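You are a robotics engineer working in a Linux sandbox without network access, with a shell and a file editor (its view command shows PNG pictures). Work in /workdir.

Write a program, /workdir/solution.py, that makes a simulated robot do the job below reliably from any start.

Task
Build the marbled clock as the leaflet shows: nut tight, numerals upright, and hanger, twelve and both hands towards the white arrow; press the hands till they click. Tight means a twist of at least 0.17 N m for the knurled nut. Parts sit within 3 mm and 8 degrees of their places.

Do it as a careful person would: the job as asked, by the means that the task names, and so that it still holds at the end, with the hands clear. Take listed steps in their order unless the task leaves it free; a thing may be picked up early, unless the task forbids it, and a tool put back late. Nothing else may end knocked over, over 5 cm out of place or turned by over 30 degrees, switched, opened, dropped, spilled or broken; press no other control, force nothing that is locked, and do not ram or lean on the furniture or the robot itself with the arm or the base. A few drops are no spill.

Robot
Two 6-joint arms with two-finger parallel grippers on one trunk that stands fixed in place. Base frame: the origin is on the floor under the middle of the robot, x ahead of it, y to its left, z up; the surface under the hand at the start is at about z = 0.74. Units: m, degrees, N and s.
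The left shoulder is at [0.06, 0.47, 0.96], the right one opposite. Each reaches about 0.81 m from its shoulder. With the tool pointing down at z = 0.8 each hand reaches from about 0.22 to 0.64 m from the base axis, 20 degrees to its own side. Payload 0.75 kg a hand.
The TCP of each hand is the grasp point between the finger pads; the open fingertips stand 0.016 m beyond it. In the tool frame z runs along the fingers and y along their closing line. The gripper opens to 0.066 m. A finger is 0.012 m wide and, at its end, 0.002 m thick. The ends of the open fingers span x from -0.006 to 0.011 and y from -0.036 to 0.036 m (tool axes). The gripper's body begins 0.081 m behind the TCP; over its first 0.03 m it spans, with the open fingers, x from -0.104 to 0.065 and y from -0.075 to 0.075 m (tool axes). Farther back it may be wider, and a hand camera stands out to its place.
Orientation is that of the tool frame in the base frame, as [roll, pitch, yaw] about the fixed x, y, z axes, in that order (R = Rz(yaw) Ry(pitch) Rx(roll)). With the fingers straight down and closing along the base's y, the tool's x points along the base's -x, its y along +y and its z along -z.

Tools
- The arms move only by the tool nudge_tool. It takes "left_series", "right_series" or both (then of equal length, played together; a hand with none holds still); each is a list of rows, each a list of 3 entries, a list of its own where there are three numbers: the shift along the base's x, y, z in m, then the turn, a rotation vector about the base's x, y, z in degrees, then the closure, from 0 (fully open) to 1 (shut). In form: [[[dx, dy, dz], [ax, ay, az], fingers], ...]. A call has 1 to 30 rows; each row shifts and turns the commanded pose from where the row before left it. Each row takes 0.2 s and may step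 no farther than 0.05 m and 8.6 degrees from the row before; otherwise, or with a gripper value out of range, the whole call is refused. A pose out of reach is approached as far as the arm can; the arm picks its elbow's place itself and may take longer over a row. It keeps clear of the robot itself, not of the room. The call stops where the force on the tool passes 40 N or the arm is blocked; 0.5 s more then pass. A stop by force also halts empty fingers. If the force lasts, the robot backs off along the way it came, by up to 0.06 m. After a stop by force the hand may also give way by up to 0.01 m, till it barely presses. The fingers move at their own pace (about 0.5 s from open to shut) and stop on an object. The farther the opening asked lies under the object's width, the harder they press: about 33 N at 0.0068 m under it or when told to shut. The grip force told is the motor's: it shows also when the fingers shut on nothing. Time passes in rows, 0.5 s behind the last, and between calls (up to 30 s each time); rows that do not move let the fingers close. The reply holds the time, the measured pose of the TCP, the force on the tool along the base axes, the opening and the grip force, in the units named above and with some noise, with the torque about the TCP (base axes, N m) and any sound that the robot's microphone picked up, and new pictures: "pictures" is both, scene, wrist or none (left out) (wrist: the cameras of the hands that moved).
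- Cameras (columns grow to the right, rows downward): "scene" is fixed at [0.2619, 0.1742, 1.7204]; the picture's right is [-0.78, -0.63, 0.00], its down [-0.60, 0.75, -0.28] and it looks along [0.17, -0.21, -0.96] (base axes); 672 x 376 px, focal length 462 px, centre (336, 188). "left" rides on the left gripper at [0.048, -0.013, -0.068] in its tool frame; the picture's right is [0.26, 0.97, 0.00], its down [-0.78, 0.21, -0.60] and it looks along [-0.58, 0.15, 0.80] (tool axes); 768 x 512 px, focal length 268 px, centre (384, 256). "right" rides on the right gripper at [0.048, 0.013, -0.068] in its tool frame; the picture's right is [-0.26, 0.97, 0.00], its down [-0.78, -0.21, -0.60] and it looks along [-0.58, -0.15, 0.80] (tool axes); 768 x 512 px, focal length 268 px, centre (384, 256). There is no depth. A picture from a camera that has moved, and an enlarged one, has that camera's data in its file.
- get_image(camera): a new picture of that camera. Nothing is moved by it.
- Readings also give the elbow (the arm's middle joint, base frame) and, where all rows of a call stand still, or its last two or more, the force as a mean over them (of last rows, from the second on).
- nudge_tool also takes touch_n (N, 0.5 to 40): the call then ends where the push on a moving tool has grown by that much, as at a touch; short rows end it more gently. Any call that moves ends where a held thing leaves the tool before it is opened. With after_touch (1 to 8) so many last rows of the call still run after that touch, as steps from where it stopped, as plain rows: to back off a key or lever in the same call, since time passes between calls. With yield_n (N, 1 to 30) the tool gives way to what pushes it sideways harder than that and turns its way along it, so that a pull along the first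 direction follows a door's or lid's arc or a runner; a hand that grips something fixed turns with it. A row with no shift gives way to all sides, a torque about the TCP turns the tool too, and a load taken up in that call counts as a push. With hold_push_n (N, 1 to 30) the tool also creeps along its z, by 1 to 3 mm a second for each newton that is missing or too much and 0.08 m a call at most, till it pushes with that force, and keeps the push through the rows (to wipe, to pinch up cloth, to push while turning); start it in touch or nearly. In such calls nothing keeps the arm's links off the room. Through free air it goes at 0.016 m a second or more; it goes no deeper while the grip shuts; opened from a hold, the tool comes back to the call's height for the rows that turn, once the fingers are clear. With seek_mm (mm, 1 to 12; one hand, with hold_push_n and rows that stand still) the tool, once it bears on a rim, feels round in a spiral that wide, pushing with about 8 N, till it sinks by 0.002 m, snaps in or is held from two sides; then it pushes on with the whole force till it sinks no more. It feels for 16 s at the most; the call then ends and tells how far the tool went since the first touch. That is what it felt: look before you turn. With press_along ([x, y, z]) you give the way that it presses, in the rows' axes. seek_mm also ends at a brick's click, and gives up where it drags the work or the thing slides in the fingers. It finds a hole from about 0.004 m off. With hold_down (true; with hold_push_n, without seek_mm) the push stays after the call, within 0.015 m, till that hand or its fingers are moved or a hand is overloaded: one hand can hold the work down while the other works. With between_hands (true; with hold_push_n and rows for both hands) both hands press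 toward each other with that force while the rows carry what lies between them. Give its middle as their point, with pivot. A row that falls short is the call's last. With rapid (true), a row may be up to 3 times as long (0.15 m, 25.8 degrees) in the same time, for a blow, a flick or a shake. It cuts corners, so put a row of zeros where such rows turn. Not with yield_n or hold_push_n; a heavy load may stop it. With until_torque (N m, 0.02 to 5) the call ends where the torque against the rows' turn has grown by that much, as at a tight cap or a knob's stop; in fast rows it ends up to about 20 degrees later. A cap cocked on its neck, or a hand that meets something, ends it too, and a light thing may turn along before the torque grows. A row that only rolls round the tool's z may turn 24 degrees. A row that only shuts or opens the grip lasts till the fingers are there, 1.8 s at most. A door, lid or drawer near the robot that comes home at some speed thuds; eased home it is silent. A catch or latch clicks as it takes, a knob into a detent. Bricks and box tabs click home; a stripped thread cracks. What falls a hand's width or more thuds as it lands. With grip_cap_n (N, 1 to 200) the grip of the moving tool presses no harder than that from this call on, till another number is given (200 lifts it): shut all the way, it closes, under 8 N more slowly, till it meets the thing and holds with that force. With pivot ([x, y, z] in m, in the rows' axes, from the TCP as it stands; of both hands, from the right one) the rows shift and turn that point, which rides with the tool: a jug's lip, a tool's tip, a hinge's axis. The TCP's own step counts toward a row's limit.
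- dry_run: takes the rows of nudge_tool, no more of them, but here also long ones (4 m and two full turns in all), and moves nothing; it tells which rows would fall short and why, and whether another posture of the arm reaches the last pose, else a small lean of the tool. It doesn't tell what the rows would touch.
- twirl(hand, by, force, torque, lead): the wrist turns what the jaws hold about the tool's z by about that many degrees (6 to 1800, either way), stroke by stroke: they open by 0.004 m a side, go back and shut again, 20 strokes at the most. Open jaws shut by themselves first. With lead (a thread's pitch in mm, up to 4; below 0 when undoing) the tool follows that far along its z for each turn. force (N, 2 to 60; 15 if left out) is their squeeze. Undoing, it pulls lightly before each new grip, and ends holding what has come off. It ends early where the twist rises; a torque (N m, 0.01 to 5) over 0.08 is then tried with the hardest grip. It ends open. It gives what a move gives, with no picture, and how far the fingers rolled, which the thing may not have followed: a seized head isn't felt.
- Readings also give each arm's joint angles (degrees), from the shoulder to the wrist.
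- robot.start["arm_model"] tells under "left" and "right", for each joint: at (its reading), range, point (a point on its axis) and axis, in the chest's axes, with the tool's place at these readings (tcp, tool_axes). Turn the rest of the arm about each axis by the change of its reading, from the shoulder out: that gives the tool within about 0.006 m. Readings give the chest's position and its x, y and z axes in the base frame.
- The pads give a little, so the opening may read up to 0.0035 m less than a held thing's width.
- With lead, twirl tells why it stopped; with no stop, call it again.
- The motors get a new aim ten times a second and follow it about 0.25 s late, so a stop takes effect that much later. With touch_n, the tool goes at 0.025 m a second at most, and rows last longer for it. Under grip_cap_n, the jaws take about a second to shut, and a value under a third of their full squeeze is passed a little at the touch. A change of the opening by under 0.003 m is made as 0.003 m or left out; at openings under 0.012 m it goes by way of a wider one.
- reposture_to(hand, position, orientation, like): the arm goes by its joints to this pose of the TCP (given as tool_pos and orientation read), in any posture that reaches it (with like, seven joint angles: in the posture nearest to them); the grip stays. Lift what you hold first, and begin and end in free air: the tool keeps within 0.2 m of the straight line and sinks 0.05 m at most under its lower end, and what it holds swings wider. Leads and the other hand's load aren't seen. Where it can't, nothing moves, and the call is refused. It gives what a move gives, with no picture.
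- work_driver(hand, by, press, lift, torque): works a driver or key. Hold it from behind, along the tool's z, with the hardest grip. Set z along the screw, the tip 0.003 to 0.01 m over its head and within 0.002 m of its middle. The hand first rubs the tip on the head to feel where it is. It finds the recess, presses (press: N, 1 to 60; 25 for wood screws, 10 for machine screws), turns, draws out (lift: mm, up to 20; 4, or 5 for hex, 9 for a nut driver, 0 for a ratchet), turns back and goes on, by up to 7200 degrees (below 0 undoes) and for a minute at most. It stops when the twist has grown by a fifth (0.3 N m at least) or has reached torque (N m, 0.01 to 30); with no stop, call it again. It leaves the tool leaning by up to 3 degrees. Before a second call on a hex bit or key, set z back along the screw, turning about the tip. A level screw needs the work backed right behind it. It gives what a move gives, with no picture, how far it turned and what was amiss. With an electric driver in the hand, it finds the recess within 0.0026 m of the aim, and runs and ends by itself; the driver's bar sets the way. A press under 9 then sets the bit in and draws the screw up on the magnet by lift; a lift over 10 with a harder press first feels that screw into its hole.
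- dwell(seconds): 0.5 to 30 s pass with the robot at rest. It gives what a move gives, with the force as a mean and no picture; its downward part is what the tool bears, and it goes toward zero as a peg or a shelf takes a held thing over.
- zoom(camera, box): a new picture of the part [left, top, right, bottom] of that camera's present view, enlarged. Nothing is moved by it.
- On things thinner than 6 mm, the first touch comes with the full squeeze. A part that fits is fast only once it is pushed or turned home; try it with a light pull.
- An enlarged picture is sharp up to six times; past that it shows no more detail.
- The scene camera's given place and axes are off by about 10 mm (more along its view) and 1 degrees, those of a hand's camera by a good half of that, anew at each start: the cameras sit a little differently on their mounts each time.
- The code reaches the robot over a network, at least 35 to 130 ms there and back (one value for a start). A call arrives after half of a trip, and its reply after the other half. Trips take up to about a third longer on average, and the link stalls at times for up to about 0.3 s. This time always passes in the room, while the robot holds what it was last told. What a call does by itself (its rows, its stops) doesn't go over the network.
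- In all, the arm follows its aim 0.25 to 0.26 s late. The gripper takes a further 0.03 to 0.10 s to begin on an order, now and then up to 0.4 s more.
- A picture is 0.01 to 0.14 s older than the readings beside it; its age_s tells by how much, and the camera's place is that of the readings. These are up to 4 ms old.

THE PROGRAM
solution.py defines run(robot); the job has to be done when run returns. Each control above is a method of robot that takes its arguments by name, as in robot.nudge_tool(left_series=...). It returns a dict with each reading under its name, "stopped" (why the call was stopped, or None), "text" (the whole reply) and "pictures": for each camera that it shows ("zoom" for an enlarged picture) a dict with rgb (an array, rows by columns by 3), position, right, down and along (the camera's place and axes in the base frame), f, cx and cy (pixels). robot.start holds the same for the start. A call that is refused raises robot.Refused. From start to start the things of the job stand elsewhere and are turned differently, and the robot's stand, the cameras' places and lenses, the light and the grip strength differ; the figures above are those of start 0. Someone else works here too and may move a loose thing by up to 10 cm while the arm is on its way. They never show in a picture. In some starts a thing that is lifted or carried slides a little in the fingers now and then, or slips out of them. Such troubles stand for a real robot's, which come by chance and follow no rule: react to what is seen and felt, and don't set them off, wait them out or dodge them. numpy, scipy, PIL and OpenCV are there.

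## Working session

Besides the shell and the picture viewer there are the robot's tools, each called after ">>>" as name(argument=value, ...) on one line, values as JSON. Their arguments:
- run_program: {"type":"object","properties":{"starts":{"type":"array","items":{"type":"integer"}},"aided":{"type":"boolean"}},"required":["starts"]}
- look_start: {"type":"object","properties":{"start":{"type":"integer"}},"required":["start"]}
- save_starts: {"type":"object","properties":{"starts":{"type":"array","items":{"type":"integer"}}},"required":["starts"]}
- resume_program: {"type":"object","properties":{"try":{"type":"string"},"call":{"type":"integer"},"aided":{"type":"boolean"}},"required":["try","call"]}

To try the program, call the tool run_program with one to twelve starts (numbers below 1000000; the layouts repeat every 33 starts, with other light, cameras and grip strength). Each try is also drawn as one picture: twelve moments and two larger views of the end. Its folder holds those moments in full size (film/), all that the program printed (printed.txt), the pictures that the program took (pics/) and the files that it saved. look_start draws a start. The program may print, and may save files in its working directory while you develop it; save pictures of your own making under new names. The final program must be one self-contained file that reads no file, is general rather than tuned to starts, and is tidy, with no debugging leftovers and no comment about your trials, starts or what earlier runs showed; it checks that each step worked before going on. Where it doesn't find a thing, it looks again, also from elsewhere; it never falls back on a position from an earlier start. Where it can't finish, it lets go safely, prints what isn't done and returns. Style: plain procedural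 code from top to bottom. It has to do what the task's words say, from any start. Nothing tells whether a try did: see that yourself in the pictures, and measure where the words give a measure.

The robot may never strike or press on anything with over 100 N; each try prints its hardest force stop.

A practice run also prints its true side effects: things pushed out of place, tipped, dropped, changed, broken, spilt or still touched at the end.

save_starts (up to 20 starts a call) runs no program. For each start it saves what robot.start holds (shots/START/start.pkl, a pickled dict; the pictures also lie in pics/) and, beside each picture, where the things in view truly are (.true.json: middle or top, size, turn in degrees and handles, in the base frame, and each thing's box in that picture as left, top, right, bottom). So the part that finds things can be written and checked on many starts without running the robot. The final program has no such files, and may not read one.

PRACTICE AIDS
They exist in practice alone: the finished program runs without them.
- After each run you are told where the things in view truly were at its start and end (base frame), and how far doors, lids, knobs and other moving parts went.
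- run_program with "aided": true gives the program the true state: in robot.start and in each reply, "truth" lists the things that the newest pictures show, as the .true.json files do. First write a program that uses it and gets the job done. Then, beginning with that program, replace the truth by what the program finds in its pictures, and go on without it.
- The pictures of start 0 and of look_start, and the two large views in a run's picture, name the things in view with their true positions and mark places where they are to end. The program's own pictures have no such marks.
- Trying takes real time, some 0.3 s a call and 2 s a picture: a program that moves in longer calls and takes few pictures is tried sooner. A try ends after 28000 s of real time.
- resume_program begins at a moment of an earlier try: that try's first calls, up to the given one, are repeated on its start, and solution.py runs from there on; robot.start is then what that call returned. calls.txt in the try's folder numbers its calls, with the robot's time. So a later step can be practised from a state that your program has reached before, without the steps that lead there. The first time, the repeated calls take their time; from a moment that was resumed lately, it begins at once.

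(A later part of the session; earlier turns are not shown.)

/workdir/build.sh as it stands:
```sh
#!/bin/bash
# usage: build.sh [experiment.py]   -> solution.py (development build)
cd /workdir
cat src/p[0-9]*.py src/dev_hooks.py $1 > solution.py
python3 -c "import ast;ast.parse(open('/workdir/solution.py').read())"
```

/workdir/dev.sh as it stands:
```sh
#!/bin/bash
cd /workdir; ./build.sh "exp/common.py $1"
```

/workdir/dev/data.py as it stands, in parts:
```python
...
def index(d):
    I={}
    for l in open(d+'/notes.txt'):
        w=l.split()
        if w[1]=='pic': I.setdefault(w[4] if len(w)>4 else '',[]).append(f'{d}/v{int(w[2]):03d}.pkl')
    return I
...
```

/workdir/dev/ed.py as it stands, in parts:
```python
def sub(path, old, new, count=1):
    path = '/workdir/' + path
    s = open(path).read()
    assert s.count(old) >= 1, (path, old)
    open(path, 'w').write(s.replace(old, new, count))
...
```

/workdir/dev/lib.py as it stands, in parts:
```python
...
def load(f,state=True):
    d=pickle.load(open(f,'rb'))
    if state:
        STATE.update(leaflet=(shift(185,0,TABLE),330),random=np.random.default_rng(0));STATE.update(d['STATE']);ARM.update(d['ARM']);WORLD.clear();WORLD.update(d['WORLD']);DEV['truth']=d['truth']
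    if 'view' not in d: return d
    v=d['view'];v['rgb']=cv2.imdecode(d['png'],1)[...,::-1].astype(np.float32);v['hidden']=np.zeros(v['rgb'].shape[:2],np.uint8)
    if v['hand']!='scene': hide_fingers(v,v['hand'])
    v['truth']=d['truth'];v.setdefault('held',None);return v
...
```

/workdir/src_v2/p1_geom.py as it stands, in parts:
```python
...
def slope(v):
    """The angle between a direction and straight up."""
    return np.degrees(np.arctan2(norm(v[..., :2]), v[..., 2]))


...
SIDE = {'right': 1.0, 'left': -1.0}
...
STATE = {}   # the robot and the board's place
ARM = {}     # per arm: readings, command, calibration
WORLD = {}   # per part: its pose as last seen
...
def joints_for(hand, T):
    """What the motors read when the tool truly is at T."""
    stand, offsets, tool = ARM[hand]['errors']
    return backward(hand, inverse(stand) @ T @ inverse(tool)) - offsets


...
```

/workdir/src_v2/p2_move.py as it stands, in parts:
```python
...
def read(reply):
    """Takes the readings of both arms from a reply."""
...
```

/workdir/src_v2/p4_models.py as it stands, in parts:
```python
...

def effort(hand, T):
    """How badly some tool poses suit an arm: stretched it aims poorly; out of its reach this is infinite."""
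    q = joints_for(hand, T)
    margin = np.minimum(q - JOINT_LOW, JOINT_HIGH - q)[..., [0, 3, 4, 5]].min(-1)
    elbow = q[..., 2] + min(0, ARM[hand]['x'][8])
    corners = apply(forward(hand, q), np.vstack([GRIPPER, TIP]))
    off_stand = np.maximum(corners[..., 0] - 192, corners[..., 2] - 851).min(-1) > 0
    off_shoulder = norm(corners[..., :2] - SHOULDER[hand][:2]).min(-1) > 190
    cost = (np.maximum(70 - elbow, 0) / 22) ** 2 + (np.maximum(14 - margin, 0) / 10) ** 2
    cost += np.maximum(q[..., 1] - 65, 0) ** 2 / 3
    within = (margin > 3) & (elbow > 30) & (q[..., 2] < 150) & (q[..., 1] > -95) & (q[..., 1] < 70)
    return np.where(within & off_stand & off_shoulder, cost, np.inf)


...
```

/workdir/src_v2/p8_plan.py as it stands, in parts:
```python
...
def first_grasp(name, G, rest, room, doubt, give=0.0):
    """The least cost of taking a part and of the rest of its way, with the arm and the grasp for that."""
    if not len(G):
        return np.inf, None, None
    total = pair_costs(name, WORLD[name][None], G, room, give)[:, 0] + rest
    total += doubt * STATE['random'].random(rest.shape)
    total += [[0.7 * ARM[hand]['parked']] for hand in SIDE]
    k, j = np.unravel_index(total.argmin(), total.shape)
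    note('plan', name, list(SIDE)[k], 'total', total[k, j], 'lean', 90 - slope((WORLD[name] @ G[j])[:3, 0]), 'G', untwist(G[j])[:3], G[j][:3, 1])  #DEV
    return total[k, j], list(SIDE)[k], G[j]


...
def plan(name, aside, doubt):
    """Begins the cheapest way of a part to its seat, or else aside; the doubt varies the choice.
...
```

```bash
cd /workdir && cat > dev/t_effort.py <<'EOF'
"""plans of saved states with and without a steeper cost of a stretched elbow"""
exec(open('/workdir/dev/lib.py').read())
from multiprocessing import Pool
old_effort=effort
def new_effort(hand,T):
    q=joints_for(hand,T);elbow=q[...,2]+min(0,ARM[hand]['x'][8])
    return old_effort(hand,T)+(np.maximum(48-elbow,0)/4)**2
order=['found','hanger','washer','face','nut','twelve','three','six','nine','hour','minute']
seen=set();jobs=[]
for d in sorted(glob.glob('/workdir/runs/0[45][0-9]_start*'),reverse=True):
    if int(d.split('/')[-1][:3])<44 or not os.path.exists(d+'/cp_minute.pkl'): continue
    lay=int(d.split('start')[-1])%33
    if lay in seen and lay!=8: continue
    seen.add(lay)
    for a,b in zip(order,order[1:]): jobs.append((d,lay,a,b))
R=[]
def note(*a): R.append(a)
def one(j):
    global effort
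    d,lay,a,b=j;out=[]
    for e in (old_effort,new_effort):
        effort=e
        load('%s/cp_%s.pkl'%(d,a))
        if b not in WORLD: return None
        R.clear();hand,G,true,S,onward=plan(b,False,0)
        if hand is None: out.append((None,));continue
        T=WORLD[b]@G;q=joints_for(hand,T)
        out.append((hand,round(float(min(r[4] for r in R)),1),'elbow',round(q[2]+min(0,ARM[hand]['x'][8])),'lean',round(90-slope(T[:3,0])),'closing',np.round(G[:3,1],1).tolist(),true))
    return (d.split('/')[-1],lay,b,*out)
print(len(jobs),len(seen),flush=True)
with Pool(2) as P: res=[r for r in P.map(one,jobs,5) if r]
for r in res:
    if r[3]!=r[4] or r[3][0] and r[3][3]<50: print(*r)
print(len(res))
EOF
OMP_NUM_THREADS=1 OPENBLAS_NUM_THREADS=1 timeout 575 python3 dev/t_effort.py
```

```text
340 30
051_start437 8 minute ('left', 7.1, 'elbow', 39, 'lean', 25, 'closing', [0.9, -0.4, 0.0], True) ('left', 10.5, 'elbow', 50, 'lean', -35, 'closing', [-0.4, 0.9, 0.0], True)
051_start404 8 minute ('left', 7.0, 'elbow', 39, 'lean', 25, 'closing', [0.9, -0.4, 0.0], True) ('left', 10.6, 'elbow', 50, 'lean', -35, 'closing', [-0.4, 0.9, 0.0], True)
051_start371 8 minute ('right', 91.0, 'elbow', 37, 'lean', 35, 'closing', [0.5, -0.6, 0.6], False) ('right', 99.0, 'elbow', 37, 'lean', 35, 'closing', [0.5, -0.6, 0.6], False)
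051_start347 17 hanger ('right', 2.0, 'elbow', 70, 'lean', 35, 'closing', [-0.0, -1.0, 0.0], True) ('right', 3.2, 'elbow', 76, 'lean', 45, 'closing', [-0.0, -1.0, 0.0], True)
051_start347 17 nut ('right', 11.3, 'elbow', 48, 'lean', -45, 'closing', [-0.9, 0.5, 0.0], True) ('right', 11.3, 'elbow', 48, 'lean', -45, 'closing', [-0.9, 0.5, 0.0], True)
051_start347 17 six ('right', 4.4, 'elbow', 46, 'lean', 35, 'closing', [1.0, -0.2, 0.0], True) ('right', 4.6, 'elbow', 46, 'lean', 35, 'closing', [1.0, -0.2, 0.0], True)
051_start347 17 nine ('right', 2.2, 'elbow', 78, 'lean', 35, 'closing', [0.9, -0.3, 0.0], True) ('right', 2.9, 'elbow', 78, 'lean', 35, 'closing', [0.9, -0.3, 0.0], True)
051_start338 8 minute ('left', 7.0, 'elbow', 39, 'lean', 25, 'closing', [0.9, -0.4, 0.0], True) ('left', 10.5, 'elbow', 50, 'lean', -35, 'closing', [-0.4, 0.9, 0.0], True)
051_start337 7 minute ('right', 39.6, 'elbow', 38, 'lean', 15, 'closing', [0.4, 0.2, 0.9], False) ('right', 40.1, 'elbow', 56, 'lean', 25, 'closing', [0.5, 0.2, 0.9], False)
051_start336 6 hanger ('right', 4.5, 'elbow', 65, 'lean', 35, 'closing', [-0.0, -1.0, 0.0], True) ('right', 7.3, 'elbow', 65, 'lean', 35, 'closing', [-0.0, -1.0, 0.0], True)
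051_start336 6 six ('left', 8.0, 'elbow', 42, 'lean', 25, 'closing', [1.0, -0.0, 0.0], True) ('left', 10.3, 'elbow', 42, 'lean', 25, 'closing', [1.0, -0.0, 0.0], True)
051_start336 6 hour ('left', 84.6, 'elbow', 38, 'lean', 35, 'closing', [-0.2, -0.0, -1.0], False) ('left', 89.5, 'elbow', 47, 'lean', -45, 'closing', [0.2, 0.0, 1.0], False)
051_start334 4 hanger ('left', 5.6, 'elbow', 45, 'lean', 45, 'closing', [-0.0, -1.0, 0.0], True) ('left', 6.3, 'elbow', 45, 'lean', 45, 'closing', [-0.0, -1.0, 0.0], True)
051_start334 4 hour ('right', 26.3, 'elbow', 36, 'lean', -35, 'closing', [-0.9, 0.4, 0.0], True) ('right', 31.2, 'elbow', 48, 'lean', -45, 'closing', [-0.9, 0.4, 0.0], True)
051_start332 2 hanger ('right', 2.2, 'elbow', 69, 'lean', 35, 'closing', [-0.0, -1.0, 0.0], True) ('right', 3.3, 'elbow', 75, 'lean', 45, 'closing', [-0.0, -1.0, 0.0], True)
051_start332 2 minute ('right', 35.2, 'elbow', 49, 'lean', 25, 'closing', [0.5, -0.9, 0.0], False) ('right', 35.2, 'elbow', 49, 'lean', 25, 'closing', [0.5, -0.9, 0.0], False)
050_start240 9 hanger ('right', 3.0, 'elbow', 68, 'lean', 35, 'closing', [-0.0, -1.0, 0.0], True) ('right', 6.2, 'elbow', 68, 'lean', 35, 'closing', [-0.0, -1.0, 0.0], True)
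050_start240 9 nut ('right', 37.6, 'elbow', 47, 'lean', -36, 'closing', [-0.3, 0.9, 0.0], True) ('right', 37.6, 'elbow', 47, 'lean', -36, 'closing', [-0.3, 0.9, 0.0], True)
050_start240 9 twelve ('left', 3.3, 'elbow', 40, 'lean', 25, 'closing', [0.3, -0.9, 0.0], True) ('left', 6.1, 'elbow', 73, 'lean', 15, 'closing', [0.6, 0.8, 0.0], True)
050_start240 9 three ('left', 38.2, 'elbow', 46, 'lean', -45, 'closing', [0.3, -0.9, -0.0], True) ('left', 38.6, 'elbow', 46, 'lean', -45, 'closing', [0.3, -0.9, -0.0], True)
050_start240 9 nine ('left', 2.6, 'elbow', 44, 'lean', 35, 'closing', [-1.0, 0.0, 0.0], True) ('left', 3.5, 'elbow', 44, 'lean', 35, 'closing', [-1.0, 0.0, 0.0], True)
050_start236 5 hanger ('right', 4.6, 'elbow', 64, 'lean', 34, 'closing', [-0.0, -1.0, 0.0], True) ('right', 5.6, 'elbow', 71, 'lean', 44, 'closing', [-0.0, -1.0, 0.0], True)
050_start236 5 nine ('right', 13.3, 'elbow', 48, 'lean', 3, 'closing', [-0.2, -1.0, 0.0], True) ('right', 13.3, 'elbow', 48, 'lean', 3, 'closing', [-0.2, -1.0, 0.0], True)
050_start232 1 nut ('left', 20.9, 'elbow', 39, 'lean', 35, 'closing', [0.1, -0.9, -0.4], False) ('left', 25.1, 'elbow', 49, 'lean', -45, 'closing', [-0.1, 0.9, 0.4], False)
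050_start232 1 six ('left', 1.7, 'elbow', 46, 'lean', 35, 'closing', [-0.0, -1.0, 0.0], True) ('left', 1.8, 'elbow', 46, 'lean', 35, 'closing', [-0.0, -1.0, 0.0], True)
049_start229 31 hour ('left', 4.2, 'elbow', 45, 'lean', 15, 'closing', [0.4, -0.9, 0.0], True) ('left', 4.9, 'elbow', 45, 'lean', 15, 'closing', [0.4, -0.9, 0.0], True)
049_start224 26 twelve ('left', 2.4, 'elbow', 42, 'lean', 25, 'closing', [-0.6, 0.8, 0.0], True) ('left', 3.1, 'elbow', 46, 'lean', 15, 'closing', [-0.3, 0.9, 0.0], True)
049_start212 14 hanger ('right', 2.1, 'elbow', 70, 'lean', 35, 'closing', [-0.0, -1.0, 0.0], True) ('right', 4.0, 'elbow', 70, 'lean', 35, 'closing', [-0.0, -1.0, 0.0], True)
049_start212 14 nut ('right', 5.3, 'elbow', 47, 'lean', 35, 'closing', [-0.2, -1.0, 0.0], True) ('right', 5.3, 'elbow', 47, 'lean', 35, 'closing', [-0.2, -1.0, 0.0], True)
049_start212 14 nine ('right', 1.9, 'elbow', 91, 'lean', 35, 'closing', [0.9, -0.3, 0.0], True) ('right', 2.7, 'elbow', 91, 'lean', 35, 'closing', [0.9, -0.3, 0.0], True)
049_start209 11 nut ('left', 2.7, 'elbow', 42, 'lean', 35, 'closing', [-0.9, 0.3, 0.0], True) ('left', 4.8, 'elbow', 42, 'lean', 35, 'closing', [-0.9, 0.3, 0.0], True)
046_start115 16 nine ('right', 18.3, 'elbow', 48, 'lean', 25, 'closing', [0.2, -0.9, 0.2], False) ('right', 18.3, 'elbow', 48, 'lean', 25, 'closing', [0.2, -0.9, 0.2], False)
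046_start109 10 hour ('left', 7.6, 'elbow', 41, 'lean', 35, 'closing', [0.4, -0.9, 0.0], True) ('right', 7.8, 'elbow', 51, 'lean', 25, 'closing', [0.9, 0.4, 0.0], True)
046_start107 8 minute ('left', 6.9, 'elbow', 40, 'lean', 25, 'closing', [0.9, -0.4, 0.0], True) ('left', 10.5, 'elbow', 50, 'lean', -35, 'closing', [-0.4, 0.9, 0.0], True)
045_start127 28 hanger ('right', 2.4, 'elbow', 68, 'lean', 35, 'closing', [-0.0, -1.0, 0.0], True) ('right', 4.3, 'elbow', 74, 'lean', 45, 'closing', [-0.0, -1.0, 0.0], True)
045_start127 28 hour ('right', 5.5, 'elbow', 42, 'lean', 25, 'closing', [0.4, -0.9, 0.0], True) ('right', 8.0, 'elbow', 42, 'lean', 25, 'closing', [0.4, -0.9, 0.0], True)
045_start124 25 hanger ('right', 4.0, 'elbow', 67, 'lean', 35, 'closing', [-0.0, -1.0, 0.0], True) ('right', 5.3, 'elbow', 74, 'lean', 45, 'closing', [-0.0, -1.0, 0.0], True)
045_start124 25 nine ('right', 18.9, 'elbow', 49, 'lean', 35, 'closing', [0.4, 0.9, -0.3], False) ('right', 18.9, 'elbow', 49, 'lean', 35, 'closing', [0.4, 0.9, -0.3], False)
045_start124 25 hour ('right', 4.1, 'elbow', 120, 'lean', 25, 'closing', [0.4, -0.9, 0.0], True) ('right', 4.2, 'elbow', 120, 'lean', 25, 'closing', [0.4, -0.9, 0.0], True)
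044_start3 3 hanger ('right', 2.2, 'elbow', 69, 'lean', 35, 'closing', [-0.0, -1.0, 0.0], True) ('right', 3.3, 'elbow', 75, 'lean', 45, 'closing', [-0.0, -1.0, 0.0], True)
044_start3 3 twelve ('left', 4.7, 'elbow', 40, 'lean', 25, 'closing', [-0.9, 0.3, 0.0], True) ('left', 8.2, 'elbow', 47, 'lean', 25, 'closing', [-0.9, 0.5, 0.0], True)
044_start3 3 three ('left', 1.5, 'elbow', 61, 'lean', 25, 'closing', [-0.9, 0.3, 0.0], True) ('left', 2.1, 'elbow', 61, 'lean', 25, 'closing', [-0.9, 0.3, 0.0], True)
044_start3 3 six ('right', 2.5, 'elbow', 48, 'lean', 35, 'closing', [0.2, -1.0, 0.0], True) ('right', 2.5, 'elbow', 48, 'lean', 35, 'closing', [0.2, -1.0, 0.0], True)
044_start24 24 twelve ('right', 5.7, 'elbow', 106, 'lean', 25, 'closing', [0.5, -0.9, 0.0], True) ('right', 7.9, 'elbow', 88, 'lean', 25, 'closing', [0.9, -0.3, 0.0], True)
044_start24 24 six ('right', 11.1, 'elbow', 38, 'lean', 35, 'closing', [0.8, 0.6, 0.0], True) ('right', 16.3, 'elbow', 52, 'lean', -45, 'closing', [-0.8, -0.6, 0.0], True)
044_start24 24 minute ('right', 4.2, 'elbow', 49, 'lean', 27, 'closing', [0.4, -0.9, 0.0], True) ('right', 4.2, 'elbow', 49, 'lean', 27, 'closing', [0.4, -0.9, 0.0], True)
044_start23 23 hour ('left', 5.9, 'elbow', 46, 'lean', -15, 'closing', [0.4, -0.9, 0.0], True) ('left', 6.3, 'elbow', 62, 'lean', 25, 'closing', [0.0, 1.0, 0.0], True)
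044_start21 21 hanger ('left', 2.9, 'elbow', 41, 'lean', 35, 'closing', [-0.0, -1.0, 0.0], True) ('left', 3.2, 'elbow', 51, 'lean', 45, 'closing', [-0.0, -1.0, 0.0], True)
044_start21 21 washer ('left', 3.3, 'elbow', 49, 'lean', 45, 'closing', [-0.6, -0.8, 0.0], True) ('left', 3.3, 'elbow', 49, 'lean', 45, 'closing', [-0.6, -0.8, 0.0], True)
044_start21 21 hour ('left', 3.7, 'elbow', 42, 'lean', 25, 'closing', [-0.4, -0.9, 0.0], True) ('left', 6.2, 'elbow', 42, 'lean', 25, 'closing', [-0.4, -0.9, 0.0], True)
044_start19 19 minute ('left', 4.7, 'elbow', 98, 'lean', 5, 'closing', [-0.4, 0.9, 0.0], True) ('left', 5.1, 'elbow', 107, 'lean', 25, 'closing', [-0.9, 0.4, 0.0], True)
044_start18 18 hanger ('right', 2.8, 'elbow', 68, 'lean', 35, 'closing', [-0.0, -1.0, 0.0], True) ('right', 4.4, 'elbow', 74, 'lean', 45, 'closing', [-0.0, -1.0, 0.0], True)
340
```

```bash
cd /workdir && sed -n '/^def joints_for/,/^def /p' src/p1_geom.py src/p2_move.py | head -60 && python3 - <<'EOF'
import sys; sys.path.insert(0,'dev')
from ed import *
sub('src/p4_models.py', '''def effort(hand, T):
''', '''def elbow_bend(hand, q):
    return q[..., 2] + min(0, ARM[hand]['x'][8])


def effort(hand, T):
''')
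sub('src/p4_models.py', "    elbow = q[..., 2] + min(0, ARM[hand]['x'][8])\n", "    elbow = elbow_bend(hand, q)\n")
sub('src/p8_plan.py', '''    """The least cost of taking a part and of the rest of its way, with the arm and the grasp for that."""
''', '''    """The least cost of taking a part and of the rest of its way, with the arm and the grasp for that.

    A nearly straight arm costs more here than elsewhere, for it may knock the part while it comes to rest.
    """
''')
sub('src/p8_plan.py', '''    total += doubt * STATE['random'].random(rest.shape)
''', '''    total += [np.fmax(48 - elbow_bend(hand, joints_for(hand, WORLD[name] @ G)), 0) ** 2 / 16 for hand in SIDE]
    total += doubt * STATE['random'].random(rest.shape)
''')
EOF
python3 - <<'EOF'
s=open('/workdir/dev/t_effort.py').read()
a=s.index('old_effort=effort');b=s.index("order=[")
s=s[:a]+'''new_first=first_grasp
t=open('/workdir/src_v2/p8_plan.py').read()
exec(t[t.index('def first_grasp'):t.index('def turn_known')]);old_first=first_grasp
'''+s[b:]
s=s.replace('global effort','global first_grasp').replace('(old_effort,new_effort)','(old_first,new_first)').replace('effort=e\n','first_grasp=e\n')
s=s.replace("if r[3]!=r[4] or r[3][0] and r[3][3]<50","if r[3][2:]!=r[4][2:]")
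open('/workdir/dev/t_effort.py','w').write(s)
EOF
OMP_NUM_THREADS=1 OPENBLAS_NUM_THREADS=1 timeout 560 python3 dev/t_effort.py
```

```text
def joints_for(hand, T):
    """What the motors read when the tool truly is at T."""
    stand, offsets, tool = ARM[hand]['errors']
    return backward(hand, inverse(stand) @ T @ inverse(tool)) - offsets


def tool(hand):
340 30
051_start437 8 minute ('left', 7.1, 'elbow', 39, 'lean', 25, 'closing', [0.9, -0.4, 0.0], True) ('left', 10.5, 'elbow', 50, 'lean', -35, 'closing', [-0.4, 0.9, 0.0], True)
051_start404 8 minute ('left', 7.0, 'elbow', 39, 'lean', 25, 'closing', [0.9, -0.4, 0.0], True) ('left', 10.6, 'elbow', 50, 'lean', -35, 'closing', [-0.4, 0.9, 0.0], True)
051_start338 8 minute ('left', 7.0, 'elbow', 39, 'lean', 25, 'closing', [0.9, -0.4, 0.0], True) ('left', 10.5, 'elbow', 50, 'lean', -35, 'closing', [-0.4, 0.9, 0.0], True)
051_start337 7 minute ('right', 39.6, 'elbow', 38, 'lean', 15, 'closing', [0.4, 0.2, 0.9], False) ('right', 40.1, 'elbow', 56, 'lean', 25, 'closing', [0.5, 0.2, 0.9], False)
051_start336 6 hour ('left', 84.6, 'elbow', 38, 'lean', 35, 'closing', [-0.2, -0.0, -1.0], False) ('left', 89.5, 'elbow', 47, 'lean', -45, 'closing', [0.2, 0.0, 1.0], False)
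051_start334 4 hour ('right', 26.3, 'elbow', 36, 'lean', -35, 'closing', [-0.9, 0.4, 0.0], True) ('right', 31.2, 'elbow', 48, 'lean', -45, 'closing', [-0.9, 0.4, 0.0], True)
050_start240 9 twelve ('left', 3.3, 'elbow', 40, 'lean', 25, 'closing', [0.3, -0.9, 0.0], True) ('left', 4.7, 'elbow', 45, 'lean', 15, 'closing', [0.3, -0.9, 0.0], True)
050_start232 1 nut ('left', 20.9, 'elbow', 39, 'lean', 35, 'closing', [0.1, -0.9, -0.4], False) ('left', 25.1, 'elbow', 49, 'lean', -45, 'closing', [-0.1, 0.9, 0.4], False)
049_start224 26 twelve ('left', 2.4, 'elbow', 42, 'lean', 25, 'closing', [-0.6, 0.8, 0.0], True) ('left', 2.4, 'elbow', 51, 'lean', 25, 'closing', [-0.5, 0.9, 0.0], True)
046_start109 10 hour ('left', 7.6, 'elbow', 41, 'lean', 35, 'closing', [0.4, -0.9, 0.0], True) ('right', 7.8, 'elbow', 51, 'lean', 25, 'closing', [0.9, 0.4, 0.0], True)
046_start107 8 minute ('left', 6.9, 'elbow', 40, 'lean', 25, 'closing', [0.9, -0.4, 0.0], True) ('left', 10.5, 'elbow', 50, 'lean', -35, 'closing', [-0.4, 0.9, 0.0], True)
044_start3 3 twelve ('left', 4.7, 'elbow', 40, 'lean', 25, 'closing', [-0.9, 0.3, 0.0], True) ('left', 8.2, 'elbow', 47, 'lean', 25, 'closing', [-0.9, 0.5, 0.0], True)
044_start24 24 six ('right', 11.1, 'elbow', 38, 'lean', 35, 'closing', [0.8, 0.6, 0.0], True) ('right', 16.3, 'elbow', 52, 'lean', -45, 'closing', [-0.8, -0.6, 0.0], True)
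044_start23 23 hour ('left', 5.9, 'elbow', 46, 'lean', -15, 'closing', [0.4, -0.9, 0.0], True) ('left', 6.3, 'elbow', 62, 'lean', 25, 'closing', [0.0, 1.0, 0.0], True)
044_start21 21 hanger ('left', 2.9, 'elbow', 41, 'lean', 35, 'closing', [-0.0, -1.0, 0.0], True) ('left', 3.2, 'elbow', 51, 'lean', 45, 'closing', [-0.0, -1.0, 0.0], True)
340
```

```bash
cd /workdir && ./dev.sh && md5sum solution.py && wc -l solution.py && cat dev/brief.py | head -40
```

```text
db1e02e2878f9aa7673dd6583eb2ce65  solution.py
2470 solution.py
import glob,re,sys
for d in sorted(glob.glob('/workdir/runs/%s_*'%sys.argv[1]),key=lambda d:int(d.split('start')[1])):
    out=[];yaw='';n=0
    for l in open(d+'/notes.txt'):
        w=l.split()
        if len(w)<2: continue
        if w[1]=='picked': out.append('P' + ('!' if float(w[w.index('opening')+1])<4.5 else ''))
        if w[1]=='drag': out.append('D')
        if w[1]=='reseat': out.append('R')
        if w[1]=='HEARD': out.append('*' if w[-1]=='True' else '*z')
        if w[1]=='again' and float(w[-1])+0.5*float(w[-2])<=0.6: out.append('?')
        if w[1]=='REPLY' and 'left the tool' in l: out.append('^')
        elif w[1]=='REPLY' and 'None' not in l[:30]: out.append('#')
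        elif w[1]=='REPLY' and 'thud' in l: out.append('T')
        if w[1]=='pic' and w[-1].startswith('over_'): out.append('o')
        if w[1]=='lower':
            if out[-1].isdigit(): out[-1]=str(max(int(out[-1]),int(w[2])))
            else: out.append(w[2])
        if w[1]=='STEP':
            out.append(':'+w[2][:3]+(' ' if w[3]=='True' else 'FAIL '))
            y=re.findall(r"\('(hanger|face)', array\([^)]*\), ([-\d.]+)", l.replace('np.float64(',''))
            yaw='/'.join('%d'%float(v) for n,v in y[:2])
    print(d.split('start')[1], ''.join(out), yaw)
```

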